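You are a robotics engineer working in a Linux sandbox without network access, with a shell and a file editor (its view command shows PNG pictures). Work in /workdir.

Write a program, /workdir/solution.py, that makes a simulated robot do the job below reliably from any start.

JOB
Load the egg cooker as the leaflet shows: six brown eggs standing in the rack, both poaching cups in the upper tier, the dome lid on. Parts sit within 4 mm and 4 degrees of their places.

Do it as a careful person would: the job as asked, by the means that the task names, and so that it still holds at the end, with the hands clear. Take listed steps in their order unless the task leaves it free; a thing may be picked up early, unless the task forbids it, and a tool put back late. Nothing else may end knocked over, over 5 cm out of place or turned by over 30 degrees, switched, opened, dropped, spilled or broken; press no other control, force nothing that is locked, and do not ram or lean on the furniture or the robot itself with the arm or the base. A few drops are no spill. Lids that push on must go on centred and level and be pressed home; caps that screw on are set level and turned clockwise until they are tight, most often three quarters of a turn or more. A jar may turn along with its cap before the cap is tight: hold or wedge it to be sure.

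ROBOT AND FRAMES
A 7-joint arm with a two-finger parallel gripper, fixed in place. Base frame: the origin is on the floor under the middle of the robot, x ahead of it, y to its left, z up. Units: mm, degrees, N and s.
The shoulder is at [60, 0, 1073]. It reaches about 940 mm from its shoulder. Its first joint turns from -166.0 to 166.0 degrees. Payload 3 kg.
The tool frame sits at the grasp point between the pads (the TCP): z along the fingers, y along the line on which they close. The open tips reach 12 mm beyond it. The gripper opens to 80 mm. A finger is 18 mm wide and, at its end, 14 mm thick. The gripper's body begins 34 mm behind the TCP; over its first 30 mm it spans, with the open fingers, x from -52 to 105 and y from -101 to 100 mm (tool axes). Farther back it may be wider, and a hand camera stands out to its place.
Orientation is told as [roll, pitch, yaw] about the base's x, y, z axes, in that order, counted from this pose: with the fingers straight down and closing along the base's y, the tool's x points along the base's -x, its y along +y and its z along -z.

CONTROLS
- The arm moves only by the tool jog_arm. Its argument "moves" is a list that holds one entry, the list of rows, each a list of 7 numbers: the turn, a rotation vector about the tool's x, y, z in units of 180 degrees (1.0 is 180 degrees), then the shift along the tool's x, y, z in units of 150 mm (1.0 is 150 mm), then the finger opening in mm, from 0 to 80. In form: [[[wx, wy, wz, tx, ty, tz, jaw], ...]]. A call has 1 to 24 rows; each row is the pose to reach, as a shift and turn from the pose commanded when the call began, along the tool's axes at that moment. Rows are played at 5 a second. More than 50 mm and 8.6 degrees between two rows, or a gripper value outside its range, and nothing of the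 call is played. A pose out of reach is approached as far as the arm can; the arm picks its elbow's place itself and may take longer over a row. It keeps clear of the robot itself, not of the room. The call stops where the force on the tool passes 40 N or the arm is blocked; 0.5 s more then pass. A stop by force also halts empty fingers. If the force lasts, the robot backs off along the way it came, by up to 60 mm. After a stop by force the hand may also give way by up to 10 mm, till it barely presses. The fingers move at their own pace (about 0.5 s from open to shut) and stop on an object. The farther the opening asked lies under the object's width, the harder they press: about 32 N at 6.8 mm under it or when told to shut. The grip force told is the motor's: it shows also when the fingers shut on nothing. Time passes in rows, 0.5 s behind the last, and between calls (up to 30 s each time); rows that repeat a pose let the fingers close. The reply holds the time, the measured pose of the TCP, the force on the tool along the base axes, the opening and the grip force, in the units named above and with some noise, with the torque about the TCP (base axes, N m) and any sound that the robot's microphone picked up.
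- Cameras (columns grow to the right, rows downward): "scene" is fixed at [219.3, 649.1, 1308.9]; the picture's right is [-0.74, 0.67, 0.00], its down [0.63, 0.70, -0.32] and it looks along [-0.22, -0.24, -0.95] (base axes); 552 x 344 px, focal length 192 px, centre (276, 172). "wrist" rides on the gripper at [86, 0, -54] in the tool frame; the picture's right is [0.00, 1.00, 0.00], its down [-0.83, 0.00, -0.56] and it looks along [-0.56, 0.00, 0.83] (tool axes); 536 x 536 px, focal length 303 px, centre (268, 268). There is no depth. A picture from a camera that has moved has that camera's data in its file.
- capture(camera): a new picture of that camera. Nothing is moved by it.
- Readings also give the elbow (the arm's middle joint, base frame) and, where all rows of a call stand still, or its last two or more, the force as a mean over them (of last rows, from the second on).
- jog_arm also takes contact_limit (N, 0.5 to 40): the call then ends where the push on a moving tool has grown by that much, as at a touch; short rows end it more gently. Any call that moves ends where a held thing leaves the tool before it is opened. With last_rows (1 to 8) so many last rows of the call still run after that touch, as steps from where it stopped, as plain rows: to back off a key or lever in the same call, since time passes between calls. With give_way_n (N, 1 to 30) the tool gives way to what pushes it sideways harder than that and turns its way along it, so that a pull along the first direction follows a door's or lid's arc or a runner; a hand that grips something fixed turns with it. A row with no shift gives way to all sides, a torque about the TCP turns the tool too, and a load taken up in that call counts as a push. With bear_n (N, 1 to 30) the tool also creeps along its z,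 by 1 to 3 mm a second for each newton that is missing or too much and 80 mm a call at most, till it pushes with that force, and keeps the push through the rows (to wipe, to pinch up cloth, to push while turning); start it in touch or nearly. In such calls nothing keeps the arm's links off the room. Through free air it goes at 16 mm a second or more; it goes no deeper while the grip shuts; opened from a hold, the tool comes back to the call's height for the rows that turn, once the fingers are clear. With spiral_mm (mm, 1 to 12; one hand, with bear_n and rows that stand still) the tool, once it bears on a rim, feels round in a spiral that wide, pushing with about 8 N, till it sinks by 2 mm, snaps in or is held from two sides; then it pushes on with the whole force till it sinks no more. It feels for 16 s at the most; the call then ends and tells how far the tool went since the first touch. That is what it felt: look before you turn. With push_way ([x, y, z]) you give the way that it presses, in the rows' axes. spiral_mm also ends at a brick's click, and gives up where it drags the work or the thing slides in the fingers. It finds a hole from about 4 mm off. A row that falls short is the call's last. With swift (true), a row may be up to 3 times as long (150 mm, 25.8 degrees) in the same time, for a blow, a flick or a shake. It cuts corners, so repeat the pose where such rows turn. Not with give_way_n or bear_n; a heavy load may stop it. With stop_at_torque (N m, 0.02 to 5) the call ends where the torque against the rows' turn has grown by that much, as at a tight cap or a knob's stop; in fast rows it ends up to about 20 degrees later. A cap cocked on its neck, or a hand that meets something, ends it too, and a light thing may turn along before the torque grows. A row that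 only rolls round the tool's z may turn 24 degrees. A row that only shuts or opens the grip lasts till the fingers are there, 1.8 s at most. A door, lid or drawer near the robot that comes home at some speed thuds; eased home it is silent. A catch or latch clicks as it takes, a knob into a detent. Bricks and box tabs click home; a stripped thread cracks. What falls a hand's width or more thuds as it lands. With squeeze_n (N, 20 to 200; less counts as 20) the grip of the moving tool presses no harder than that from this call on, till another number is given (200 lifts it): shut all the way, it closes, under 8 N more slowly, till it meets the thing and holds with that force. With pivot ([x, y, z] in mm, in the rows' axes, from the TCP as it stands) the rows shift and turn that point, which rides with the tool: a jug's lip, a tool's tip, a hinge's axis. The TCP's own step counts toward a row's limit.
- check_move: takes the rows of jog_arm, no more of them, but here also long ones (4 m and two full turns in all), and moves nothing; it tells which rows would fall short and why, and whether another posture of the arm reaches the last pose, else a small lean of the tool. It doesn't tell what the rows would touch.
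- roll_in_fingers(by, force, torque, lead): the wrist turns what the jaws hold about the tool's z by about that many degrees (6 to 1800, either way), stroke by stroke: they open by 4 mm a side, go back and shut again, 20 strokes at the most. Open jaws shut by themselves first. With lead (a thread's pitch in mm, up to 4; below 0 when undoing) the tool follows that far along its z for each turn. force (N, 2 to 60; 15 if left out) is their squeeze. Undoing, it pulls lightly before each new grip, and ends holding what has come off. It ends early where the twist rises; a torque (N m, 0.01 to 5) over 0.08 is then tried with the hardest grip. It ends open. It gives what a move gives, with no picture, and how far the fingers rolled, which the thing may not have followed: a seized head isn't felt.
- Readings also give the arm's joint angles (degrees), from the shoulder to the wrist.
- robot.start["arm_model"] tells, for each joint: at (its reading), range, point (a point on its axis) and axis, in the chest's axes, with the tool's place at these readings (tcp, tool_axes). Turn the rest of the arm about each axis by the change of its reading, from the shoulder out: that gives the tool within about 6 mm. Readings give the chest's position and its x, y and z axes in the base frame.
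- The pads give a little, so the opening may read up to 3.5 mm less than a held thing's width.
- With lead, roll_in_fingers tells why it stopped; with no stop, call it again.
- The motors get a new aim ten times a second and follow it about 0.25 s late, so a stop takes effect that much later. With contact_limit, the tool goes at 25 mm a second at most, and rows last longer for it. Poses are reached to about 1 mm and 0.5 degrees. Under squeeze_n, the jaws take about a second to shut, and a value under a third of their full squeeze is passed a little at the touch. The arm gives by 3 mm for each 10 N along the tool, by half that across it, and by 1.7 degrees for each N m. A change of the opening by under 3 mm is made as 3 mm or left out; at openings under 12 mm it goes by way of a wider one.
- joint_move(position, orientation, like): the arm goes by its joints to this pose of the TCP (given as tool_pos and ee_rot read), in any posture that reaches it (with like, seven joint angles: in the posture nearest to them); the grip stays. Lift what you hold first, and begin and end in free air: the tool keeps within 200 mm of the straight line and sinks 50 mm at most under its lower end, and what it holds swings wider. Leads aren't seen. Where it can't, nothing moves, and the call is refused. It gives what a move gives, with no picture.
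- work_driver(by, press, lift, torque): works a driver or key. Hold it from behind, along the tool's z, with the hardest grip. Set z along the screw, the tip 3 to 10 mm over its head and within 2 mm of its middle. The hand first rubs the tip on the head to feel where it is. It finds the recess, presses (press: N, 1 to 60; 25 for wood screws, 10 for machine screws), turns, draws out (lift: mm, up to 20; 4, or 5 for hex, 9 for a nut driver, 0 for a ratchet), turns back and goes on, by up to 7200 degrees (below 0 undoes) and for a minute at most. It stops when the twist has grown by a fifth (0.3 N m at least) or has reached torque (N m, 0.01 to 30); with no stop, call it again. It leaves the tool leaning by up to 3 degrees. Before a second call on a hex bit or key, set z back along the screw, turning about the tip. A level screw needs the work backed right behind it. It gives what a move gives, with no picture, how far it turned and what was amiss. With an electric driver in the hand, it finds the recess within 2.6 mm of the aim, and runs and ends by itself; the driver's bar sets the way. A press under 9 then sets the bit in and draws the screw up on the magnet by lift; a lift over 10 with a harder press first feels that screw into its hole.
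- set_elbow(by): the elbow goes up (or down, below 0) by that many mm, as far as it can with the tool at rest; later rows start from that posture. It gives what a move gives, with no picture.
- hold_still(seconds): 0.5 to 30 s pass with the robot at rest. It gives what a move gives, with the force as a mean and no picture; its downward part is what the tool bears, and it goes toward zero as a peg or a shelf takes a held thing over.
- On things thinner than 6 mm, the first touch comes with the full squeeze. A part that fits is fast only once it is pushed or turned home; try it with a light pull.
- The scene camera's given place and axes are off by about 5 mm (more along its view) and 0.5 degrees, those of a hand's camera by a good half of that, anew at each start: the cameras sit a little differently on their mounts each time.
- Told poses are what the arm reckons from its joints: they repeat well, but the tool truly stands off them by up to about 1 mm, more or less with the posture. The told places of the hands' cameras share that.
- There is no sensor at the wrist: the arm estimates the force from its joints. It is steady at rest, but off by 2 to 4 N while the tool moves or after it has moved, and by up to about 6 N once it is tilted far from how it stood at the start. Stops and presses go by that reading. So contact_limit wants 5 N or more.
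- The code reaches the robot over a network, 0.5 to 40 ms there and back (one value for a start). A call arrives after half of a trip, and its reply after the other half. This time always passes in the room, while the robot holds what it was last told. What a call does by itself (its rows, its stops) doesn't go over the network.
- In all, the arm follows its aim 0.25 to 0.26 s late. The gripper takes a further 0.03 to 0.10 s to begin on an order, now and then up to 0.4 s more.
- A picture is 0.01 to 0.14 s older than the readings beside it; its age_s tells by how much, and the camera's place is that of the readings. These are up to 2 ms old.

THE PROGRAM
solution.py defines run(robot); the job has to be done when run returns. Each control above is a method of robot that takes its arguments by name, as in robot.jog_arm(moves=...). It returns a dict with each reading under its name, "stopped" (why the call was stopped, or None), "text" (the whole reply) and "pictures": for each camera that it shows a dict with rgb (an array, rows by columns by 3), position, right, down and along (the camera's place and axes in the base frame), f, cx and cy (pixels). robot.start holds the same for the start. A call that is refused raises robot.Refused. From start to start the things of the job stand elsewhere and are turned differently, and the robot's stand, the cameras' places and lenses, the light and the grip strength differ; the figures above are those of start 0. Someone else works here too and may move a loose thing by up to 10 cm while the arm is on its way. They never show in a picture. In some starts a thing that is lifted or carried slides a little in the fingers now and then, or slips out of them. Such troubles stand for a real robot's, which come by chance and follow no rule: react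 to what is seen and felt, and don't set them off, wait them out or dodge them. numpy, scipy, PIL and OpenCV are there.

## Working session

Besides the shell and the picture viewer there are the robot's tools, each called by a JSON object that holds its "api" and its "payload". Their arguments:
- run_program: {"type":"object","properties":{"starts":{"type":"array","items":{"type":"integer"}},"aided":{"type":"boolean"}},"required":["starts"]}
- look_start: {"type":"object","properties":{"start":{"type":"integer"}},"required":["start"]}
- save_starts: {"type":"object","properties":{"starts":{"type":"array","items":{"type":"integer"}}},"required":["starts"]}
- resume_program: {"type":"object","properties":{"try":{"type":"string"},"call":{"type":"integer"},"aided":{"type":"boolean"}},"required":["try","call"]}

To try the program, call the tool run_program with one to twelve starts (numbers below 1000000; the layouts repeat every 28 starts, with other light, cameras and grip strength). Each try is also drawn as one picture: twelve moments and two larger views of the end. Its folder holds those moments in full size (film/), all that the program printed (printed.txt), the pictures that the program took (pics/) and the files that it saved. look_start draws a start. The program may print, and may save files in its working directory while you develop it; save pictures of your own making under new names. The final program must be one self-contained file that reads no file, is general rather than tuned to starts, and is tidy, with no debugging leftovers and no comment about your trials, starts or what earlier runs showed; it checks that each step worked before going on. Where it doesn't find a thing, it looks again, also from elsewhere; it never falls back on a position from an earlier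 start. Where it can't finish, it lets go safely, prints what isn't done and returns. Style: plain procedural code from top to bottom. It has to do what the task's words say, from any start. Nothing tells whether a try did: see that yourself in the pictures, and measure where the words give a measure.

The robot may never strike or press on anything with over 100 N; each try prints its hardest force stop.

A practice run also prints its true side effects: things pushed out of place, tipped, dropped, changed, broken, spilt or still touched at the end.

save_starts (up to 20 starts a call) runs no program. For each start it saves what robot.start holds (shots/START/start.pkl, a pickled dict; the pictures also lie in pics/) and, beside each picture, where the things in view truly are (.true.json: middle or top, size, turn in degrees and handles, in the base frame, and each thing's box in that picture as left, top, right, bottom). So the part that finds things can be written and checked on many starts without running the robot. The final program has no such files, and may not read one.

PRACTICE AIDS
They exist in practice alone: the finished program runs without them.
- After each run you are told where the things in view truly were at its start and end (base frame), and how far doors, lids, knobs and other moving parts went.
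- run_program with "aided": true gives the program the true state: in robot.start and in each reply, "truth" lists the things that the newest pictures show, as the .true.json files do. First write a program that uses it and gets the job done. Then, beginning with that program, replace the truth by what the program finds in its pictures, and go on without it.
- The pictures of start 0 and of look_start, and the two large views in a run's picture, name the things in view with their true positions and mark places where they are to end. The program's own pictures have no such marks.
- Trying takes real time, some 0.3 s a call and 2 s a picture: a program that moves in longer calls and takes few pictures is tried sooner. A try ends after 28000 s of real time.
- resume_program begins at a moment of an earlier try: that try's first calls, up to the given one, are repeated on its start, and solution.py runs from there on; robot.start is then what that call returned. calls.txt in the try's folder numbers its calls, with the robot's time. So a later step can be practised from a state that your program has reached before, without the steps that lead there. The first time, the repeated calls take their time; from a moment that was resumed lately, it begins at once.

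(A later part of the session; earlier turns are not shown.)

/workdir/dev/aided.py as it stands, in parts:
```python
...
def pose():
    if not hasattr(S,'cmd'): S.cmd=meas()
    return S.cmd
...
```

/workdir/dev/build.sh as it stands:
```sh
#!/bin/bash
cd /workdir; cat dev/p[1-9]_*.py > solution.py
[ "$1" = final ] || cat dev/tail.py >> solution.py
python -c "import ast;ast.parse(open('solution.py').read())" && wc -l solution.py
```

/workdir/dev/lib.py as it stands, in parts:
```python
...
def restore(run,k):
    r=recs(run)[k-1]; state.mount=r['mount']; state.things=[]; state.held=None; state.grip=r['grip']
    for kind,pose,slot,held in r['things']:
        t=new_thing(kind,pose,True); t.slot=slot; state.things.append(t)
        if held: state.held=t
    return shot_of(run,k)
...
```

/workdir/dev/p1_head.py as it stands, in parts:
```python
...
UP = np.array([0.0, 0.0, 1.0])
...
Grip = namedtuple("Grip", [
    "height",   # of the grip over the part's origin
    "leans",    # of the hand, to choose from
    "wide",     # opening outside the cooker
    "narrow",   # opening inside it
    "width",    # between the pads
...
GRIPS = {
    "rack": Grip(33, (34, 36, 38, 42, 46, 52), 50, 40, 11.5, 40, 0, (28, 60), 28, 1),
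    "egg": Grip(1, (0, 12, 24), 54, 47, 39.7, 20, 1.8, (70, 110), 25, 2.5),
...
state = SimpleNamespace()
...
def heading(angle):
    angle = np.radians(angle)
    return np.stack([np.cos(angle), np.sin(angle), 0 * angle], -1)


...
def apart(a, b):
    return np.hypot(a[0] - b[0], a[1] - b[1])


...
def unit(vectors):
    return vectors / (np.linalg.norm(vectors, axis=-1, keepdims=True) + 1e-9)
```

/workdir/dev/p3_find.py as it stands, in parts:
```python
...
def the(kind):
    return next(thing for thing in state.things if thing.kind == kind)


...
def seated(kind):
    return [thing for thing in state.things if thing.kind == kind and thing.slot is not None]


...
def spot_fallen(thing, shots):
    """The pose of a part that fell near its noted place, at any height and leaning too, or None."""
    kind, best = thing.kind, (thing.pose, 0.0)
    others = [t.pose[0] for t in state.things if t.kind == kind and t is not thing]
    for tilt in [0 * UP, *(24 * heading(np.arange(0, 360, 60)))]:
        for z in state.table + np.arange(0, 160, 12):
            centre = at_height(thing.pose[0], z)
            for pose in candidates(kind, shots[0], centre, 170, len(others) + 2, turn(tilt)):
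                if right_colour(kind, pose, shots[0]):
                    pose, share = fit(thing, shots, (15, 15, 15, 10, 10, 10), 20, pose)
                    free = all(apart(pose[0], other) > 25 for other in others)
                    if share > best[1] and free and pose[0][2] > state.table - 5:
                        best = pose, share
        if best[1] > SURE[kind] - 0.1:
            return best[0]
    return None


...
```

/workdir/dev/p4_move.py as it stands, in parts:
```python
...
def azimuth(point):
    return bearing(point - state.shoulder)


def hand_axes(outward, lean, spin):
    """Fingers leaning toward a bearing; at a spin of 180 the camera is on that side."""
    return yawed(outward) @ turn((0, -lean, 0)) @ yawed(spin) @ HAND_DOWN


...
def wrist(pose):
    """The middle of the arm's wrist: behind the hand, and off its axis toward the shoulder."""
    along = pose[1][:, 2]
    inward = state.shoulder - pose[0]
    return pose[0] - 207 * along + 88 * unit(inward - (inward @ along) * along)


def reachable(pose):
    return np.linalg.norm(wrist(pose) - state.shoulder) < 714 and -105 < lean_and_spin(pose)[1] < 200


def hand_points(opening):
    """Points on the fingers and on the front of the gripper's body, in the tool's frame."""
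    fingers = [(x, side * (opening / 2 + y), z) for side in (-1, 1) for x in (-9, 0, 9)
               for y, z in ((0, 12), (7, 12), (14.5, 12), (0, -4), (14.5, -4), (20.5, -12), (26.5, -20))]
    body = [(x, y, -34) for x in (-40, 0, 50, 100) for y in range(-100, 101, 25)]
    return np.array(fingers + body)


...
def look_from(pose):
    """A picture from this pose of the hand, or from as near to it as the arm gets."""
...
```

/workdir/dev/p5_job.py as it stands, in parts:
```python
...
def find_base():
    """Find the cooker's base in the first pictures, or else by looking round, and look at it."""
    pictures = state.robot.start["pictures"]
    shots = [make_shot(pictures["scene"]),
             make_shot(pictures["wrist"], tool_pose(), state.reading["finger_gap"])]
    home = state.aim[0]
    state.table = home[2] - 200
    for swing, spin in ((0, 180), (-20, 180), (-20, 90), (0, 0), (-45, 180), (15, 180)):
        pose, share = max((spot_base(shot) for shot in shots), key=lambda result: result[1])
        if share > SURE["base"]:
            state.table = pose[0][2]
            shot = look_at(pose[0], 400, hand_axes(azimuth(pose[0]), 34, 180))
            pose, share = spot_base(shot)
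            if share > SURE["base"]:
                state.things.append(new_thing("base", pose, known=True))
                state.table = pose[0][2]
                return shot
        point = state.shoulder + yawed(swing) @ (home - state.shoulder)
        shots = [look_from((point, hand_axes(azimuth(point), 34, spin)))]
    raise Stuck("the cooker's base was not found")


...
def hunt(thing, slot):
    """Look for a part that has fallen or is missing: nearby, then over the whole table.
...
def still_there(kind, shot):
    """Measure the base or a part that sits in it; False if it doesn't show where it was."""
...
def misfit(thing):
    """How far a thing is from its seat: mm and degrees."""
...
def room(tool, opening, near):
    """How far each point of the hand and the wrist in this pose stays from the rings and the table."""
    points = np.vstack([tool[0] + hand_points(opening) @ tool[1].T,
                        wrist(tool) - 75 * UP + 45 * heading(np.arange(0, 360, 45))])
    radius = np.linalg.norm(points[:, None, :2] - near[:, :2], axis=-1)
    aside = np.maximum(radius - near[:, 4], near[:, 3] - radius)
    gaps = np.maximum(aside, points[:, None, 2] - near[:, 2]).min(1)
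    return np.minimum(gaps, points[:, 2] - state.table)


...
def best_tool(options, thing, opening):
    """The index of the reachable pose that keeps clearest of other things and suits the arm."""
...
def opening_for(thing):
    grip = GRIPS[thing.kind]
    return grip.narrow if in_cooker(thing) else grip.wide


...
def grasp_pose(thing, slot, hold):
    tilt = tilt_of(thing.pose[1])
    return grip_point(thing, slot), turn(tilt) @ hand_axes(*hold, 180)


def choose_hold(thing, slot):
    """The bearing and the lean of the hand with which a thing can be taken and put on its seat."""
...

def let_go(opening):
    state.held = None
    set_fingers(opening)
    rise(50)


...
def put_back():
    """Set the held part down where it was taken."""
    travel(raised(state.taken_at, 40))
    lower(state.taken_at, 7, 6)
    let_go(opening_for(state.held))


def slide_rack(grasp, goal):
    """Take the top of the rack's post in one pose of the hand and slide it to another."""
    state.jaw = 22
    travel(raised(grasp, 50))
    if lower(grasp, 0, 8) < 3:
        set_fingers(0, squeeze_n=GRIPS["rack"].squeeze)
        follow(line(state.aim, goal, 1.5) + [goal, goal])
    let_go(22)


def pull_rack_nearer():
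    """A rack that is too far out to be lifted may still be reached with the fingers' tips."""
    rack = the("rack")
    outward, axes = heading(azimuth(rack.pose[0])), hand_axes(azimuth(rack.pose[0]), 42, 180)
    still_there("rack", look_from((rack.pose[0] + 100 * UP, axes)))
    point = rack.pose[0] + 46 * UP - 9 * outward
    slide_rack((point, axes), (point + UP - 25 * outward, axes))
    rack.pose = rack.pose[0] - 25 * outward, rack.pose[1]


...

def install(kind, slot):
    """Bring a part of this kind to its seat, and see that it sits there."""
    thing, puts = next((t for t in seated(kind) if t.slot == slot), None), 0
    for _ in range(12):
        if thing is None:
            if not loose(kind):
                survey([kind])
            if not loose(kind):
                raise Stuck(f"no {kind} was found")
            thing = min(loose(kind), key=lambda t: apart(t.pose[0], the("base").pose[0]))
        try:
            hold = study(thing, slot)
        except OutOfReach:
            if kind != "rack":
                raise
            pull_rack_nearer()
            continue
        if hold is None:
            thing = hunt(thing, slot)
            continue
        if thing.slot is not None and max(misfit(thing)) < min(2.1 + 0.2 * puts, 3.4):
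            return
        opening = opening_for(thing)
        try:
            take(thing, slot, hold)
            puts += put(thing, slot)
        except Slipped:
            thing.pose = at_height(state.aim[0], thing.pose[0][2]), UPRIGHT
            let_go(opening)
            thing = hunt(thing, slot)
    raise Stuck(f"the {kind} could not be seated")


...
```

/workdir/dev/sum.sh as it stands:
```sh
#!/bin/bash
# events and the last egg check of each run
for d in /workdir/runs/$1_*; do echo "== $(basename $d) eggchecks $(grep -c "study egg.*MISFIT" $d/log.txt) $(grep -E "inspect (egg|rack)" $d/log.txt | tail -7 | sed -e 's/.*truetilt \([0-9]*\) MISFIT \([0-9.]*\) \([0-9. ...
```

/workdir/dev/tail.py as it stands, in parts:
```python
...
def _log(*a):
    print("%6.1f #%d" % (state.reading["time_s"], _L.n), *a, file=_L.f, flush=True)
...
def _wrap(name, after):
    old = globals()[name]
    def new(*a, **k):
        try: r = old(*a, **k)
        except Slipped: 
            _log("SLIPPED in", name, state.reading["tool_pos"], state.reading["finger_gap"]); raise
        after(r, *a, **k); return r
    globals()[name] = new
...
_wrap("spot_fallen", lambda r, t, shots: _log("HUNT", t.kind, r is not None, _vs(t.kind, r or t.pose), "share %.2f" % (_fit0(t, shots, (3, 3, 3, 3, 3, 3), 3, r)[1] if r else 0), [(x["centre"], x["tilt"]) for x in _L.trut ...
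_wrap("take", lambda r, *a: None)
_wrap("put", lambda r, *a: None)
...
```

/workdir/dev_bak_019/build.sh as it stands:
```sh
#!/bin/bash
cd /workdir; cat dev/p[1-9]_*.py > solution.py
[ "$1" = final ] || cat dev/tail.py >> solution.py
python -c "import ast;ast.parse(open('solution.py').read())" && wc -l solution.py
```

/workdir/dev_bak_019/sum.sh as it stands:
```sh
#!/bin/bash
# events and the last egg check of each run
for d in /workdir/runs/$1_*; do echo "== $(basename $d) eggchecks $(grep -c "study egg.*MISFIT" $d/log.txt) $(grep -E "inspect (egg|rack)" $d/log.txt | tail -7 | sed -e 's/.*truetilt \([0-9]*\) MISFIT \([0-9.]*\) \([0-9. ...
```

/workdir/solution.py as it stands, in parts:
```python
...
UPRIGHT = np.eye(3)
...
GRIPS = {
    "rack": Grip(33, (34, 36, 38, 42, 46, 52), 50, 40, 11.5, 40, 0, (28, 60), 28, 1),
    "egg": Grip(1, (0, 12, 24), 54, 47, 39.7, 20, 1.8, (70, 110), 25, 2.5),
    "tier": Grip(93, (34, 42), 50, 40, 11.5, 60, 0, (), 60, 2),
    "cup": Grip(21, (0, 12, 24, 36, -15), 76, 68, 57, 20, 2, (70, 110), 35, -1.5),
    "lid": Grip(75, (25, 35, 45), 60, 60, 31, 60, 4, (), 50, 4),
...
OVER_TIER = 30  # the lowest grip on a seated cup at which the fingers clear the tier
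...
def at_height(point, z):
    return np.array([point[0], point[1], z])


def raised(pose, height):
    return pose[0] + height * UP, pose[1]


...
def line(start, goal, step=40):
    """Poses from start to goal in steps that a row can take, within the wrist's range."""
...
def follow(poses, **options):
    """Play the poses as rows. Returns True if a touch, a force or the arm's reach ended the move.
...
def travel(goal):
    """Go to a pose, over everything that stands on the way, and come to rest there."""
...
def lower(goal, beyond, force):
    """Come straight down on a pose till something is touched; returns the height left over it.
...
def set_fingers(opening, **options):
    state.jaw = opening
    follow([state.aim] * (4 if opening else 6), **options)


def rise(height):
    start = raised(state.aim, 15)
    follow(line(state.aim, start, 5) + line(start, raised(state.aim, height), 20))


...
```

```bash
cd /workdir && sed -n '4,$p' runs/030_start62/log.txt | cut -c1-300
```

```text
  85.8 #13 PROBE 46 12 True z 772.5 off [0.6 0.3 4.5] wrist [221. 663. 860.] elbow [162. 300. 993.] axis [-0.95  0.23  0.22] [  62.   93.   38.   35.  -38.   15. -189.] [-0.3, -0.6, 1.8] stopped in row 5: the force on the tool changed by as much a
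  87.8 #14 [([71.0, 744.0, 783.0], 2), ([112.0, 698.0, 783.0], 2), ([154.0, 652.0, 783.0], 2), ([116.0, 785.0, 783.0], 2), ([158.0, 740.0, 783.0], 2), ([200.0, 694.0, 783.0], 2)]
  93.8 #14 PROBE 46 6 True z 789.8 off [ 1.4  2.4 21.8] wrist [218. 663. 870.] elbow [ 167.  303. 1013.] axis [-0.99  0.15  0.03] [  63.   88.   29.   40.  -40.   12. -173.] [0.3, 1.0, 3.9] 
  95.8 #15 [([70.0, 744.0, 783.0], 2), ([112.0, 698.0, 783.0], 2), ([154.0, 652.0, 783.0], 3), ([116.0, 785.0, 783.0], 2), ([158.0, 739.0, 783.0], 2), ([200.0, 694.0, 783.0], 2)]
 101.9 #15 PROBE 46 0 True z 797.5 off [ 6.1  4.7 29.5] wrist [219. 665. 874.] elbow [ 162.  305. 1018.] axis [-0.98  0.1  -0.15] [  66.   86.   20.   39.  -42.   11. -159.] [-1.1, -2.5, 3.3] stopped in row 20: the arm was blocked (forearm on something
 103.8 #16 [([68.0, 745.0, 783.0], 2), ([110.0, 699.0, 783.0], 2), ([152.0, 655.0, 783.0], 16), ([114.0, 787.0, 783.0], 2), ([156.0, 741.0, 783.0], 2), ([198.0, 695.0, 783.0], 2)]
 109.8 #16 PROBE 52 12 True z 791.0 off [ 0.1  2.8 23. ] wrist [212. 659. 856.] elbow [173. 297. 997.] axis [-0.96  0.19  0.22] [  60.   92.   40.   39.  -42.    6. -186.] [-2.3, -2.1, 3.1] 
 111.9 #17 MOVED? brown egg [72.0, 736.0, 783.0] -47.0 2 8
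 111.9 #17 MOVED? brown egg [115.0, 691.0, 783.0] -48.0 2 8
 111.9 #17 MOVED? brown egg [117.0, 779.0, 783.0] -48.0 2 6
 111.9 #17 MOVED? brown egg [160.0, 734.0, 783.0] -47.0 2 6
 111.9 #17 MOVED? brown egg [202.0, 688.0, 783.0] -47.0 2 6
 111.9 #17 MOVED? pink egg holder [137.0, 712.0, 756.0] -47.0 0 7
 111.9 #17 [([72.0, 736.0, 783.0], 2), ([115.0, 691.0, 783.0], 2), ([155.0, 650.0, 781.0], 38), ([117.0, 779.0, 783.0], 2), ([160.0, 734.0, 783.0], 2), ([202.0, 688.0, 783.0], 2)]
 117.6 #17 PROBE 52 6 True z 802.1 off [ 5.4  4.6 34.1] wrist [215. 659. 859.] elbow [ 170.  300. 1008.] axis [-0.99  0.12  0.  ] [  63.   89.   28.   40.  -43.    4. -170.] [-1.7, -2.0, 4.1] stopped in row 20: the arm was blocked (forearm on something
 119.6 #18 MOVED? brown egg [146.0, 655.0, 781.0] -19.0 48 6
 119.6 #18 [([66.0, 743.0, 783.0], 2), ([107.0, 697.0, 783.0], 2), ([146.0, 655.0, 781.0], 48), ([112.0, 784.0, 783.0], 2), ([153.0, 738.0, 783.0], 2), ([195.0, 691.0, 783.0], 5)]
 124.9 #18 PROBE 52 0 True z 806.5 off [ 5.   3.5 38.5] wrist [216. 657. 861.] elbow [ 165.  305. 1022.] axis [-0.96  0.02 -0.27] [  68.   85.   14.   41.  -45.    3. -150.] [-2.6, -2.7, 2.3] stopped in row 17: the arm was blocked (forearm on something
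 126.8 #19 [([64.0, 748.0, 783.0], 2), ([105.0, 702.0, 783.0], 2), ([144.0, 660.0, 781.0], 50), ([111.0, 789.0, 783.0], 2), ([152.0, 743.0, 783.0], 2), ([194.0, 695.0, 783.0], 8)]
 132.6 #19 PROBE 46 -6 True z 788.3 off [ 2.6  1.8 20.3] wrist [214. 664. 868.] elbow [ 155.  308. 1019.] axis [-0.96  0.04 -0.29] [  70.   85.   12.   39.  -43.   12. -146.] [-3.6, -1.1, 3.2] 
 134.7 #20 [([64.0, 748.0, 783.0], 2), ([105.0, 702.0, 783.0], 2), ([144.0, 660.0, 781.0], 57), ([111.0, 789.0, 783.0], 2), ([152.0, 743.0, 783.0], 2), ([194.0, 695.0, 783.0], 8)]
 140.5 #20 PROBE 46 -12 True z 790.0 off [ 3.1  2.3 22. ] wrist [211. 667. 874.] elbow [ 147.  311. 1022.] axis [-0.91 -0.01 -0.42] [  73.   84.    6.   38.  -44.   15. -135.] [-2.0, 0.7, 2.5] 
 142.6 #21 [([64.0, 749.0, 783.0], 2), ([105.0, 702.0, 783.0], 2), ([144.0, 661.0, 781.0], 58), ([111.0, 790.0, 783.0], 2), ([151.0, 743.0, 783.0], 2), ([193.0, 696.0, 783.0], 8)]
 144.7 #21 end cpu 14
```

```bash
cd /workdir && python - <<'E'
p='dev/p1_head.py'; s=open(p).read()
s=s.replace('Grip(33, (34, 36, 38, 42, 46, 52),','Grip(33, (34, 36, 38),')
open(p,'w').write(s)
p='dev/p4_move.py'; s=open(p).read()
s=s.replace('''def reachable(pose):''','''def wrist_points(pose):
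    """Points under the wrist, which stands out to the left along the axis of its joint."""
    ahead = unit(wrist(pose) - state.shoulder)
    left = unit(np.cross(ahead, pose[1][:, 2]))
    return wrist(pose) - 75 * UP + [a * ahead + b * left for a in (-45, 0, 45) for b in (-45, 0, 45, 90)]


def reachable(pose):''')
open(p,'w').write(s)
p='dev/p5_job.py'; s=open(p).read()
s=s.replace('''    points = np.vstack([tool[0] + hand_points(opening) @ tool[1].T,
                        wrist(tool) - 75 * UP + 45 * heading(np.arange(0, 360, 45))])
''','''    points = np.vstack([tool[0] + hand_points(opening) @ tool[1].T, wrist_points(tool)])
''')
s=s.replace('''    outward, axes = heading(azimuth(rack.pose[0])), hand_axes(azimuth(rack.pose[0]), 42, 180)
    still_there("rack", look_from((rack.pose[0] + 100 * UP, axes)))
    point = rack.pose[0] + 46 * UP - 9 * outward
''','''    angle = azimuth(rack.pose[0]) + 6  # turned a little, which lifts the wrist's bulge
    outward, axes = heading(angle), hand_axes(angle, 44, 180)
    still_there("rack", look_from((rack.pose[0] + 100 * UP, axes)))
    point = rack.pose[0] + 48 * UP - 11 * outward
''')
open(p,'w').write(s)
E
dev/build.sh; cat dev/t_hold.py; sed -n 1,40p dev/lib.py
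```

```text
1216 solution.py
exec(open('/workdir/dev/lib.py').read())
state.shoulder=np.array([60,0,1073.])
for d in sorted(glob.glob('/workdir/runs/01[678]_*')):
    run=os.path.basename(d)
    k=[int(l.split('#')[1].split()[0]) for l in open(d+'/log.txt') if 'study rack' in l][0]
    restore(run,k); state.table=the('base').pose[0][2]
    out=[]
    for kind in ('rack',):
        th=the(kind); t0=time.time(); h=choose_hold(th,0); g=grasp_pose(th,0,h); w=wrist(g)
        e=min((t for t in state.things if t.kind=='egg'),key=lambda t:apart(t.pose[0],w))
        print(run,kind,h,'rho %.0f az %.0f'%(apart(g[0],state.shoulder),azimuth(g[0])),'wrist',w.round(),'egg apart %.0f'%apart(e.pose[0],w),'%.1fs'%(time.time()-t0))
import glob, json, re, ast, os, pickle, time
for f in sorted(glob.glob('/workdir/dev/p[1-9]_*.py')): exec(compile(open(f).read(),f,'exec'))
np.set_printoptions(suppress=True,linewidth=170)
state.mount=np.zeros(6); state.things=[]; state.held=None
def rundir(run): return glob.glob(f'/workdir/runs/{run}*')[0]
def toolpose(d):
    R=np.array([d['right'],d['down'],d['along']]).T@CAMERA_AXES.T; return np.array(d['position'])-R@CAMERA_PLACE,R
def loadf(f,gap=80):
    d=json.load(open(f[:-4]+'.json')); d['rgb']=cv2.imread(f)[:,:,::-1].copy()
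    s=make_shot(d,toolpose(d),gap) if 'wrist' in f else make_shot(d); s.raw=d['rgb']; s.n=os.path.basename(f)[:3]; return s
def load(run,n,gap=80,cam='wrist'): return loadf(f'{rundir(run)}/pics/{n:03d}_{cam}.png',gap)
def nums(run): return sorted(int(os.path.basename(f).split('_')[0]) for f in glob.glob(rundir(run)+'/pics/*_wrist.png'))
def P(x,y,z,a=0): return np.array([x,y,z],float),yawed(a)
def fmt(r):
    p,s=r if np.ndim(r[1])==0 else (r,0)
    if p is None: return 'None'
    t=p[1][:,2]
    return '[%.1f %.1f %.1f] yaw %.1f tilt (%.1f %.1f) share %.2f'%(*p[0],yaw_of(p[1]),np.degrees(np.arcsin(t[0])),np.degrees(np.arcsin(t[1])),s)
def draw(shot,items,sc=1.5):
    im=cv2.resize(shot.raw[:,:,::-1],None,fx=sc,fy=sc,interpolation=cv2.INTER_CUBIC)
    cl=cv2.resize(shot.clear,im.shape[1::-1]); im[cv2.Canny(cl*255,10,20)>0]=(255,0,255)
    for th,pose in items:
        if isinstance(th,str): th=new_thing(th,pose)
        m=match_edges(th,pose,shot,2); pts,_=outline(th.kind,pose,camera(shot)[0]); w=pose[0]+pts@pose[1].T; h=hidden(th,shot,w)
        for u,hh in zip(project(shot,w),h): cv2.circle(im,tuple(int(x) for x in np.clip((u+.5)*sc,-9,3000)),1,(255,80,0) if hh else (0,0,255),-1)
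        u=project(shot,pose[0]+m.points@pose[1].T); ok=np.abs(((u-m.edges)*m.across).sum(1))<1
        for q in u[ok]: cv2.circle(im,tuple(int(x) for x in (q+.5)*sc),1,(0,255,0),-1)
    cv2.putText(im,str(shot.n),(5,18),0,.6,(0,255,255),2)
    return im
def sheet(ims,cols,out='/workdir/dev/m.png'):
    h=max(i.shape[0] for i in ims);w=max(i.shape[1] for i in ims)
    ims=[cv2.copyMakeBorder(i,0,h-i.shape[0],0,w-i.shape[1],0) for i in ims]
    while len(ims)%cols: ims.append(np.zeros_like(ims[0]))
    cv2.imwrite(out,np.vstack([np.hstack(ims[i:i+cols]) for i in range(0,len(ims),cols)]))

_cache={}
def recs(run):
    if run not in _cache: _cache[run]=pickle.load(open(rundir(run)+'/rec.pkl','rb')),[n for n in nums(run) if n>0]
    return _cache[run][0]
def shot_of(run,k):
```

```bash
cd /workdir && export OMP_NUM_THREADS=1 OPENBLAS_NUM_THREADS=1 && cat > dev/t_hold.py <<'E'
exec(open('/workdir/dev/lib.py').read())
state.shoulder=np.array([60,0,1073.])
for d in sorted(glob.glob('/workdir/runs/02[78]_*'))[::2]:
    run=os.path.basename(d)
    k=[int(l.split('#')[1].split()[0]) for l in open(d+'/log.txt') if 'study rack' in l][0]
    restore(run,k); state.table=the('base').pose[0][2]
    th=the('rack'); p0=th.pose; out=[]
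    for dx,dy in ((0,0),(-8,10),(-15,20),(20,-20),(-35,-10),(0,-45),(25,0)):
        th.pose=p0[0]+(dx,dy,0),p0[1]
        try:
            h=choose_hold(th,0); g=grasp_pose(th,0,h); out.append('%.0f:%+.0f/%d'%(apart(g[0],state.shoulder),h[0]-azimuth(g[0]),h[1]))
        except OutOfReach: out.append('%.0f:pull'%apart(th.pose[0],state.shoulder))
    print(run,out)
E
python dev/t_hold.py
```

```text
027_start54 ['879:-1/34', '887:pull', '895:pull', '865:+0/34', '862:+2/34', '836:-0/34', '885:+10/38']
027_start56 ['881:-1/34', '889:pull', '897:pull', '867:+1/34', '864:-3/34', '838:-0/34', '888:pull']
027_start58 ['860:-1/34', '868:-1/34', '876:-2/34', '846:+1/34', '842:-3/34', '817:+0/34', '867:+1/34']
027_start60 ['882:-1/36', '890:pull', '898:pull', '868:+1/34', '865:-3/34', '839:-0/34', '889:pull']
027_start62 ['873:-1/34', '881:+4/34', '889:pull', '859:+1/34', '856:-3/34', '830:+0/34', '880:+1/34']
027_start64 ['887:+3/38', '895:pull', '903:pull', '872:-0/34', '869:+1/34', '843:-1/34', '893:pull']
028_start66 ['876:-1/34', '884:-2/36', '893:pull', '862:+0/34', '859:-3/34', '833:-1/34', '883:+0/36']
028_start68 ['884:-1/36', '892:pull', '900:pull', '869:+0/34', '866:-3/34', '840:-0/34', '890:pull']
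028_start70 ['874:+3/34', '882:+3/34', '890:pull', '859:-0/34', '856:+1/34', '830:-1/34', '880:-0/34']
028_start72 ['866:-1/34', '874:-1/34', '882:-2/34', '852:+1/34', '848:-3/34', '822:+0/34', '873:+1/34']
028_start74 ['875:-1/34', '883:-1/36', '891:pull', '861:+1/34', '857:-3/34', '831:-0/34', '881:+1/34']
028_start76 ['873:-1/34', '881:-1/34', '889:pull', '859:+1/34', '855:-3/34', '830:+0/34', '880:+1/34']
```

```bash
cd /workdir && python - <<'E'
p='dev/p5_job.py'; s=open(p).read()
old=s[s.index('def slide_rack(grasp, goal):'):s.index('def pull_rack_nearer():')]
new='''# ---------------------------------------------------------------- setting things right

def pinch(kind, grasp, opening):
    """Come down on a pose and shut the fingers there; False if something is in the way."""
    state.jaw = opening
    travel(raised(grasp, 50))
    if lower(grasp, 0, 8) > 3:
        return False
    set_fingers(0, squeeze_n=GRIPS[kind].squeeze)
    return True


def slide_rack(grasp, goal):
    """Take the top of the rack's post in one pose of the hand and slide it to another."""
    if pinch("rack", grasp, 22):
        follow(line(state.aim, goal, 1.5) + [goal, goal])
    let_go(22)


'''
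s=s.replace(old,new)
s=s.replace('''def install(kind, slot):''','''def upturned(cup, slot, hold):
    """A cup looks much the same either way up, so the shut fingers feel for its hollow."""
    state.jaw, inside = 0, grasp_pose(cup, slot, hold)
    travel(raised(inside, 50))
    left = lower(inside, 0, 8)
    rise(50)
    set_fingers(opening_for(cup))
    return left > 12


def turn_over(cup):
    """Take an upturned cup with the hand leaning one way; from the other, it tips upright."""
    def leaning(point, lean):
        options = [(point, hand_axes(outward, lean, 180)) for outward in range(0, 360, 10)]
        return options[best_tool(options, cup, GRIPS["cup"].wide)]

    if pinch("cup", leaning(cup.pose[0] + OVER_TIER * UP, 40), opening_for(cup)):
        rise(40)
        cup.pose = state.taken_at[0] - GRIPS["cup"].height * UP, UPRIGHT
        travel(leaning(cup.pose[0] + 80 * UP, -58))
    let_go(GRIPS["cup"].wide)


# ---------------------------------------------------------------- the job

def install(kind, slot):''')
s=s.replace('''    thing, puts = next((t for t in seated(kind) if t.slot == slot), None), 0
''','''    thing, puts, fell = next((t for t in seated(kind) if t.slot == slot), None), 0, False
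''')
s=s.replace('''        if thing.slot is not None and max(misfit(thing)) < min''','''        if kind == "cup" and fell and upturned(thing, slot, hold):
            turn_over(thing)
            thing = hunt(thing, slot)
            continue
        if thing.slot is not None and max(misfit(thing)) < min''')
s=s.replace('''            puts += put(thing, slot)
        except Slipped:
''','''            puts, fell = puts + put(thing, slot), False
        except Slipped:
''')
s=s.replace('''            let_go(opening)
            thing = hunt(thing, slot)
''','''            let_go(opening)
            thing, fell = hunt(thing, slot), True
''')
open(p,'w').write(s)
p='dev/p3_find.py'; s=open(p).read()
s=s.replace('''    others = [t.pose[0] for t in state.things if t.kind == kind and t is not thing]
''','''    others = [t.pose[0] for t in state.things if t.kind == kind and t is not thing]
    lowest = state.table - (20 if kind == "cup" else 5)  # an upturned cup seems to stand deeper
''')
s=s.replace('pose[0][2] > state.table - 5:','pose[0][2] > lowest:')
open(p,'w').write(s)
p='dev/tail.py'; s=open(p).read()
s=s.replace('''_wrap("take", ''','''_wrap("upturned", lambda r, *a: _log("FEEL upturned", r))
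_wrap("turn_over", lambda r, *a: _log("TURNOVER", state.reading["tool_pos"], np.round(state.reading["joint angles"])))
_wrap("take", ''')
open(p,'w').write(s)
E
sed -i 's/HUNT|DROP/HUNT|FEEL|TURNOVER|PULL|DROP/' dev/sum.sh
cat > dev/exp_flip.py <<'E'

# ================= practice: lay cups upside down first
_put = put
_left = [FLIPS]
def put(thing, slot):
    if thing.kind != "cup" or _left[0] == 0: return _put(thing, slot)
    _left[0] -= 1
    put_back()
    p = state.taken_at[0] + 6 * UP; a = azimuth(p)
    pinch("cup", (p, hand_axes(a, 50, 180)), 76); rise(60)
    q = at_height(state.shoulder + 700 * heading(a + 4), p[2] + 85)
    travel((q, hand_axes(a, 80, 0)))
    _log("DROP flip", state.reading["tool_pos"])
    raise Slipped
_install, _inspect = install, inspect
def install(kind, slot):
    if kind in ("cup", "tier", "rack"): _install(kind, slot)
def inspect(kind):
    if kind != "egg": _inspect(kind)
E
dev/build.sh; echo 'FLIPS=2' >> solution.py; cat dev/exp_flip.py >> solution.py
```

```text
1257 solution.py
```

{"api": "run_program", "payload": {"starts": [56,59,64], "aided": true}}

```text
start 56: the program ran to its end; ended at 226 s after 118 calls; force stops 0; side effects: none; picture: runs/031_start56/film.png
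truly, at the start (base frame, mm): egg cooker base middle [404.0, 612.0, 770.0], turned -44.0 degrees; egg rack middle [274.0, 855.0, 773.0], turned -28.0 degrees; brown egg middle [85.0, 726.0, 783.0], turned -41.0 degrees; brown egg middle [132.0, 686.0, 783.0], turned -41.0 degrees; brown egg middle [180.0, 646.0, 783.0], turned -41.0 degrees; brown egg middle [124.0, 773.0, 783.0], turned -41.0 degrees; brown egg middle [172.0, 733.0, 783.0], turned -41.0 degrees; brown egg middle [219.0, 694.0, 783.0], turned -41.0 degrees; upper tier middle [497.0, 385.0, 801.0], turned -27.0 degrees; poaching cup middle [588.0, 252.0, 762.0], turned -47.0 degrees; poaching cup middle [661.0, 320.0, 762.0], turned -47.0 degrees; dome lid middle [648.0, 528.0, 789.0], turned -47.0 degrees; black cutting board middle [611.0, 417.0, 744.0], turned -47.0 degrees
truly, at the end (base frame, mm): egg cooker base middle [404.0, 612.0, 770.0], turned -44.0 degrees; egg rack middle [405.0, 612.0, 809.0], turned -45.0 degrees; brown egg middle [85.0, 726.0, 783.0], turned -41.0 degrees; brown egg middle [132.0, 686.0, 783.0], turned -41.0 degrees; brown egg middle [180.0, 646.0, 783.0], turned -41.0 degrees; brown egg middle [124.0, 773.0, 783.0], turned -41.0 degrees; brown egg middle [172.0, 733.0, 783.0], turned -41.0 degrees; brown egg middle [219.0, 694.0, 783.0], turned -41.0 degrees; upper tier middle [404.0, 613.0, 845.0], turned -45.0 degrees; poaching cup middle [588.0, 252.0, 762.0], turned -47.0 degrees; poaching cup middle [662.0, 321.0, 762.0], turned -47.0 degrees; dome lid middle [648.0, 528.0, 789.0], turned -47.0 degrees; black cutting board middle [611.0, 417.0, 744.0], turned -47.0 degrees; grater crank middle [885.0, 255.0, 752.0], turned -153.0 degrees
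Stopped: the hand can't get to where it should be. Not done: cup, lid.

start 59: the program ran to its end; ended at 247 s after 121 calls; force stops 0; side effects: none; picture: runs/031_start59/film.png
truly, at the start (base frame, mm): egg cooker base middle [378.0, 590.0, 770.0], turned -44.0 degrees; egg rack middle [297.0, 855.0, 773.0], turned -34.0 degrees; brown egg middle [95.0, 747.0, 783.0], turned -47.0 degrees; brown egg middle [138.0, 702.0, 783.0], turned -47.0 degrees; brown egg middle [181.0, 657.0, 783.0], turned -47.0 degrees; brown egg middle [140.0, 790.0, 783.0], turned -47.0 degrees; brown egg middle [183.0, 745.0, 783.0], turned -47.0 degrees; brown egg middle [226.0, 700.0, 783.0], turned -47.0 degrees; upper tier middle [508.0, 357.0, 801.0], turned -19.0 degrees; poaching cup middle [618.0, 237.0, 762.0], turned -39.0 degrees; poaching cup middle [680.0, 315.0, 762.0], turned -39.0 degrees; dome lid middle [638.0, 519.0, 789.0], turned -39.0 degrees; black cutting board middle [617.0, 404.0, 744.0], turned -39.0 degrees
truly, at the end (base frame, mm): egg cooker base middle [378.0, 590.0, 770.0], turned -44.0 degrees; egg rack middle [379.0, 591.0, 809.0], turned -44.0 degrees; brown egg middle [95.0, 747.0, 783.0], turned -47.0 degrees; brown egg middle [138.0, 702.0, 783.0], turned -47.0 degrees; brown egg middle [181.0, 657.0, 783.0], turned -47.0 degrees; brown egg middle [140.0, 790.0, 783.0], turned -47.0 degrees; brown egg middle [183.0, 745.0, 783.0], turned -47.0 degrees; brown egg middle [226.0, 700.0, 783.0], turned -47.0 degrees; upper tier middle [379.0, 592.0, 845.0], turned -44.0 degrees; poaching cup middle [618.0, 237.0, 762.0], turned -39.0 degrees; poaching cup middle [681.0, 316.0, 762.0], turned -39.0 degrees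; dome lid middle [638.0, 519.0, 789.0], turned -39.0 degrees; black cutting board middle [617.0, 404.0, 744.0], turned -39.0 degrees; grater crank middle [885.0, 255.0, 752.0], turned -153.0 degrees; grater housing middle [976.0, 325.0, 816.0], turned -45.0 degrees
Stopped: the hand can't get to where it should be. Not done: cup, lid.

start 64: the program ran to its end; ended at 258 s after 126 calls; force stops 0; side effects: none; picture: runs/031_start64/film.png
truly, at the start (base frame, mm): egg cooker base middle [357.0, 601.0, 770.0], turned -44.0 degrees; egg rack middle [260.0, 864.0, 773.0], turned -27.0 degrees; brown egg middle [72.0, 733.0, 783.0], turned -40.0 degrees; brown egg middle [120.0, 693.0, 783.0], turned -40.0 degrees; brown egg middle [168.0, 654.0, 783.0], turned -40.0 degrees; brown egg middle [112.0, 780.0, 783.0], turned -40.0 degrees; brown egg middle [159.0, 741.0, 783.0], turned -40.0 degrees; brown egg middle [207.0, 702.0, 783.0], turned -40.0 degrees; upper tier middle [475.0, 376.0, 801.0], turned -24.0 degrees; poaching cup middle [572.0, 247.0, 762.0], turned -44.0 degrees; poaching cup middle [642.0, 319.0, 762.0], turned -44.0 degrees; dome lid middle [620.0, 526.0, 789.0], turned -44.0 degrees; black cutting board middle [587.0, 413.0, 744.0], turned -44.0 degrees
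truly, at the end (base frame, mm): egg cooker base middle [357.0, 601.0, 770.0], turned -44.0 degrees; egg rack middle [357.0, 600.0, 809.0], turned -44.0 degrees; brown egg middle [72.0, 733.0, 783.0], turned -40.0 degrees; brown egg middle [120.0, 693.0, 783.0], turned -40.0 degrees; brown egg middle [168.0, 654.0, 783.0], turned -40.0 degrees; brown egg middle [112.0, 780.0, 783.0], turned -40.0 degrees; brown egg middle [159.0, 741.0, 783.0], turned -40.0 degrees; brown egg middle [207.0, 702.0, 783.0], turned -40.0 degrees; upper tier middle [357.0, 601.0, 845.0], turned -44.0 degrees; poaching cup middle [572.0, 247.0, 762.0], turned -44.0 degrees; poaching cup middle [642.0, 319.0, 762.0], turned -44.0 degrees; dome lid middle [620.0, 526.0, 789.0], turned -44.0 degrees; black cutting board middle [587.0, 413.0, 744.0], turned -44.0 degrees; grater crank middle [885.0, 255.0, 752.0], turned -153.0 degrees; grater housing middle [976.0, 325.0, 816.0], turned -45.0 degrees
Stopped: the hand can't get to where it should be. Not done: cup, lid.
```

```bash
cd /workdir && dev/sum.sh 031 | sed -e 's/yaw -\?[0-9.]* tilt([^)]*) ERR ([^)]*) yaw - //'
```

```text
== 031_start56 eggchecks 0  Stopped: the hand can't get to where it should be. Not done: cup, lid.
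 202.4 #26 PUTBACK
== 031_start59 eggchecks 0  Stopped: the hand can't get to where it should be. Not done: cup, lid.
 104.5 #15 PULL RACK
 223.7 #28 PUTBACK
== 031_start64 eggchecks 0  Stopped: the hand can't get to where it should be. Not done: cup, lid.
 141.1 #21 STOP stopped in row 4: the held thing left the tool; the commanded pose is now the measured one [472.3, 379.4, 959.1] 0.0 [0.9, 0.0, 0.7]
 141.1 #21 GAP tier 11.7 -> 0.0 from [475. 376. 881.] to [472.3, 379.4, 959.1] taken [475. 376. 841.]
 142.2 #21 SLIPPED in put [472.3, 379.4, 959.1] 0.0
 146.7 #22 MOVED? upper tier [483.0, 366.0, 801.0] -24.0 0 13
 155.1 #24 HUNT tier True [483.1 365.0 748.1] yaw 155.7 tilt(0.0 -0.1) ERR (0.2 -1.1 0.6) yaw -0.3 truetilt 0 share 0.98 [([483.0, 366.0, 801.0], 0)]
 248.4 #31 PUTBACK
```

```bash
cd /workdir && python - <<'E'
p='dev/exp_flip.py'; s=open(p).read()
s=s.replace('''    travel((q, hand_axes(a, 80, 0)))
''','''    try: travel((q, hand_axes(a + 50, 80, 0)))
    except Stuck: _log("DROP stuck", state.reading["text"][:600])
''').replace("700 * heading(a + 4)","660 * heading(a + 6)")
open(p,'w').write(s)
E
dev/build.sh; echo 'FLIPS=2' >> solution.py; cat dev/exp_flip.py >> solution.py
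```

```text
1257 solution.py
```

{"api": "run_program", "payload": {"starts": [56,59], "aided": true}}

```text
start 56: the program ran to its end; ended at 208 s after 102 calls; force stops 0; side effects: none; picture: runs/032_start56/film.png
truly, at the start (base frame, mm): egg cooker base middle [404.0, 612.0, 770.0], turned -44.0 degrees; egg rack middle [274.0, 855.0, 773.0], turned -28.0 degrees; brown egg middle [85.0, 726.0, 783.0], turned -41.0 degrees; brown egg middle [132.0, 686.0, 783.0], turned -41.0 degrees; brown egg middle [180.0, 646.0, 783.0], turned -41.0 degrees; brown egg middle [124.0, 773.0, 783.0], turned -41.0 degrees; brown egg middle [172.0, 733.0, 783.0], turned -41.0 degrees; brown egg middle [219.0, 694.0, 783.0], turned -41.0 degrees; upper tier middle [497.0, 385.0, 801.0], turned -27.0 degrees; poaching cup middle [588.0, 252.0, 762.0], turned -47.0 degrees; poaching cup middle [661.0, 320.0, 762.0], turned -47.0 degrees; dome lid middle [648.0, 528.0, 789.0], turned -47.0 degrees; black cutting board middle [611.0, 417.0, 744.0], turned -47.0 degrees
truly, at the end (base frame, mm): egg cooker base middle [404.0, 612.0, 770.0], turned -44.0 degrees; egg rack middle [405.0, 612.0, 809.0], turned -45.0 degrees; brown egg middle [85.0, 726.0, 783.0], turned -41.0 degrees; brown egg middle [132.0, 686.0, 783.0], turned -41.0 degrees; brown egg middle [180.0, 646.0, 783.0], turned -41.0 degrees; brown egg middle [124.0, 773.0, 783.0], turned -41.0 degrees; brown egg middle [172.0, 733.0, 783.0], turned -41.0 degrees; brown egg middle [219.0, 694.0, 783.0], turned -41.0 degrees; upper tier middle [404.0, 613.0, 845.0], turned -45.0 degrees; poaching cup middle [588.0, 252.0, 762.0], turned -47.0 degrees; poaching cup middle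 [661.0, 321.0, 762.0], turned -47.0 degrees; dome lid middle [648.0, 528.0, 789.0], turned -47.0 degrees; black cutting board middle [611.0, 417.0, 744.0], turned -47.0 degrees; grater crank middle [885.0, 255.0, 752.0], turned -153.0 degrees; grater housing middle [976.0, 325.0, 816.0], turned -45.0 degrees
Stopped: the hand can't get to where it should be. Not done: cup, lid.

start 59: the program ran to its end; ended at 379 s after 186 calls; force stops 0; side effects: none; picture: runs/032_start59/film.png
truly, at the start (base frame, mm): egg cooker base middle [378.0, 590.0, 770.0], turned -44.0 degrees; egg rack middle [297.0, 855.0, 773.0], turned -34.0 degrees; brown egg middle [95.0, 747.0, 783.0], turned -47.0 degrees; brown egg middle [138.0, 702.0, 783.0], turned -47.0 degrees; brown egg middle [181.0, 657.0, 783.0], turned -47.0 degrees; brown egg middle [140.0, 790.0, 783.0], turned -47.0 degrees; brown egg middle [183.0, 745.0, 783.0], turned -47.0 degrees; brown egg middle [226.0, 700.0, 783.0], turned -47.0 degrees; upper tier middle [508.0, 357.0, 801.0], turned -19.0 degrees; poaching cup middle [618.0, 237.0, 762.0], turned -39.0 degrees; poaching cup middle [680.0, 315.0, 762.0], turned -39.0 degrees; dome lid middle [638.0, 519.0, 789.0], turned -39.0 degrees; black cutting board middle [617.0, 404.0, 744.0], turned -39.0 degrees
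truly, at the end (base frame, mm): egg cooker base middle [378.0, 590.0, 770.0], turned -44.0 degrees; egg rack middle [379.0, 591.0, 809.0], turned -45.0 degrees; brown egg middle [95.0, 747.0, 783.0], turned -47.0 degrees; brown egg middle [138.0, 702.0, 783.0], turned -47.0 degrees; brown egg middle [181.0, 657.0, 783.0], turned -47.0 degrees; brown egg middle [140.0, 790.0, 783.0], turned -47.0 degrees; brown egg middle [183.0, 745.0, 783.0], turned -47.0 degrees; brown egg middle [226.0, 700.0, 783.0], turned -47.0 degrees; upper tier middle [378.0, 591.0, 845.0], turned -44.0 degrees; poaching cup middle [620.0, 228.0, 762.0], turned -40.0 degrees; poaching cup middle [589.0, 277.0, 762.0], turned -129.0 degrees; dome lid middle [638.0, 519.0, 789.0], turned -39.0 degrees; black cutting board middle [617.0, 404.0, 744.0], turned -39.0 degrees; grater crank middle [885.0, 255.0, 752.0], turned -153.0 degrees
Stopped: the hand can't get to where it should be. Not done: cup, lid.
```

```bash
cd /workdir && dev/sum.sh 032 | sed -e 's/yaw -\?[0-9.]* tilt([^)]*) ERR ([^)]*) yaw - //'; grep -A12 "DROP stuck" runs/032_start56/log.txt | head -30
```

```text
== 032_start56 eggchecks 0  Stopped: the hand can't get to where it should be. Not done: cup, lid.
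 198.1 #26 PUTBACK
== 032_start59 eggchecks 0  Stopped: the hand can't get to where it should be. Not done: cup, lid.
 108.2 #16 PULL RACK
 168.2 #24 MOVED? upper tier [551.0, 356.0, 801.0] -19.0 0 43
 247.3 #32 PUTBACK
 265.9 #32 DROP flip [614.2, 358.4, 859.7]
 284.4 #35 HUNT cup True [681.0 314.4 749.3] truetilt 0 share 0.95 [([618.0, 237.0, 762.0], 0), ([680.0, 315.0, 762.0], 0)]
 311.3 #37 FEEL upturned False
 331.1 #37 PUTBACK
 352.0 #37 STOP stopped in row 13: the arm was blocked (forearm on something outside); the commanded pose is now the measured  [616.4, 358.5, 873.9] 57.4 [1.4, -3.7, -3.9]
 356.5 #37 STOP stopped in row 4: the arm was blocked (forearm on something outside); the commanded pose is now the measured o [615.2, 358.5, 871.7] 57.4 [2.7, -3.5, -2.8]
 359.2 #37 STOP stopped in row 4: the arm was blocked (forearm on something outside); the commanded pose is now the measured o [617.4, 357.8, 874.9] 57.4 [2.9, -3.2, -3.7]
 362.2 #37 DROP stuck time_s: 362.2
 362.2 #37 DROP flip [617.5, 358.1, 914.4]
 362.2 #37 SOUND ['heard: thud']
 372.1 #38 MOVED? poaching cup [620.0, 228.0, 762.0] -40.0 0 9
 372.1 #38 MOVED? poaching cup [589.0, 277.0, 762.0] -129.0 0 49
```

```bash
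cd /workdir && tail -5 runs/032_start56/log.txt | cut -c1-250; tail -12 runs/032_start56/calls.txt; tail -8 runs/032_start59/log.txt | cut -c1-250; cat dev/motion.py | head -60
```

```text
 179.9 #26 study cup 0 (255, 0) [661.3 320.3 749.0] yaw -0.0 tilt(0.2 0.0) ERR (0.3 0.3 1.5) yaw - truetilt 0 share 1.00 
 184.9 #26   lower -0.3 [-0.2 -0.1 -0.3] [-0.4, 0.7, -0.8] spin 47 wrist [584. 279. 977.] j5 5 elbow [ 310.  146. 1224.]
 194.9 #26   lower -0.1 [ 0.2  0.7 -0.1] [-1.3, -0.2, 0.5] spin 47 wrist [585. 280. 978.] j5 5 elbow [ 309.  149. 1223.]
 198.1 #26 PUTBACK
 208.5 #26 end cpu 25
91 189.3 s jog_arm
92 190.4 s jog_arm
93 191.1 s jog_arm
94 193.4 s jog_arm
95 194.9 s jog_arm
96 196.4 s jog_arm
97 198.1 s jog_arm
98 202.7 s jog_arm
99 205.0 s jog_arm
100 205.7 s jog_arm
101 206.4 s jog_arm
102 208.5 s jog_arm
chest axes: [[1.0, 0.0, 0.0], [0.0, 1.0, 0.0], [0.0, 0.0, 1.0]]
hardest press of base, trunk or arm so far: 33 N
stops so far: 3
 362.2 #37 DROP flip [617.5, 358.1, 914.4]
 362.2 #37 SOUND ['heard: thud']
 372.1 #38 MOVED? poaching cup [620.0, 228.0, 762.0] -40.0 0 9
 372.1 #38 MOVED? poaching cup [589.0, 277.0, 762.0] -129.0 0 49
 378.5 #38 end cpu 40
import numpy as np, cv2
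from scipy.spatial.transform import Rotation as Rot
R0=np.diag([-1.,1.,-1.])
def ori(rpy): return Rot.from_euler('xyz',rpy,degrees=True).as_matrix()@R0
class S: pass
def init(robot):
    S.robot=robot; S.last=robot.start; S.jaw=80.
def pose(): return np.array(S.last['tool_pos'],float), ori(S.last['ee_rot'])
def go(p,R=None,jaw=None,step=45.,hold=0,**kw):
    p0,Ra=pose()
    if R is None: R=Ra
    if jaw is not None: S.jaw=jaw
    p=np.array(p,float)
    while True:
        p0,Ra=pose()
        w=Rot.from_matrix(Ra.T@R).as_rotvec(degrees=True); t=Ra.T@(p-p0)
        n=max(1,int(np.ceil(max(np.linalg.norm(t)/step,np.linalg.norm(w)/8))))
        m=min(n,24-hold)
        rows=[[*(w*k/n/180),*(t*k/n/150),S.jaw] for k in range(1,m+1)]
        rows+= [rows[-1]]*hold
        S.last=S.robot.jog_arm(moves=[[[float(x) for x in r] for r in rows]],**kw)
        if S.last['stopped'] or m==n: break
    print('go',np.round(p,1),'->',S.last['tool_pos'],S.last['ee_rot'],'F',S.last['wrist_force'],'gap',S.last['finger_gap'],S.last['grip_force'],S.last['stopped'],S.last['joint angles'])
    return S.last
CAM=np.array([86,0,-54.]); AL=np.array([-0.5617,0,0.8273])
def look_pose(target,dist,yaw,tilt):
    # tilt: angle of the view from straight down, towards yaw
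    R=Rot.from_euler('z',yaw,degrees=True).as_matrix()@Rot.from_euler('y',34.2-tilt,degrees=True).as_matrix()@R0
    c=np.array(target)-dist*(R@AL)
    return c-R@CAM,R
SH=np.array([60,0,1073.])
def Rz(a): return Rot.from_euler('z',a,degrees=True).as_matrix()
def Ry(a): return Rot.from_euler('y',a,degrees=True).as_matrix()
def azim(p): return np.degrees(np.arctan2(p[1]-SH[1],p[0]-SH[0]))
def toolR(az,lean,spin): # lean outward, spin about vertical-at-zero-lean
    return Rz(az)@Ry(-lean)@Rz(spin)@R0
def stretch(p,R):
    z=R[:,2]; f=np.array(p)-207*z; d=f-SH; a=d@z; r=np.linalg.norm(d-a*z)
    return np.hypot(a,r-88)
def view(target,dist,lean,spin,**k):
    R=toolR(azim(target),lean,spin)
    p=np.array(target)-dist*(R@AL)-R@CAM
    print('stretch',stretch(p,R))
    if stretch(p,R)>716: print('skip'); return
    via(p,R); S.robot.capture(camera='wrist')
def spin_of(R,az):
    M=Rz(-az)@R@R0.T
    s=np.degrees(np.arctan2(M[1,0]-M[0,1],M[0,0]+M[1,1]))
    return (s+135)%360-135
def via(p,R):
    p0,Ra=pose()
    s0,s1=spin_of(Ra,azim(p0)),spin_of(R,azim(p))
    if abs(s0-s1)>120:
        m=(p0+p)/2; m[2]=max(m[2],950)
        go(m,toolR(azim(m),10,(s0+s1)/2))
    go(p,R)
```

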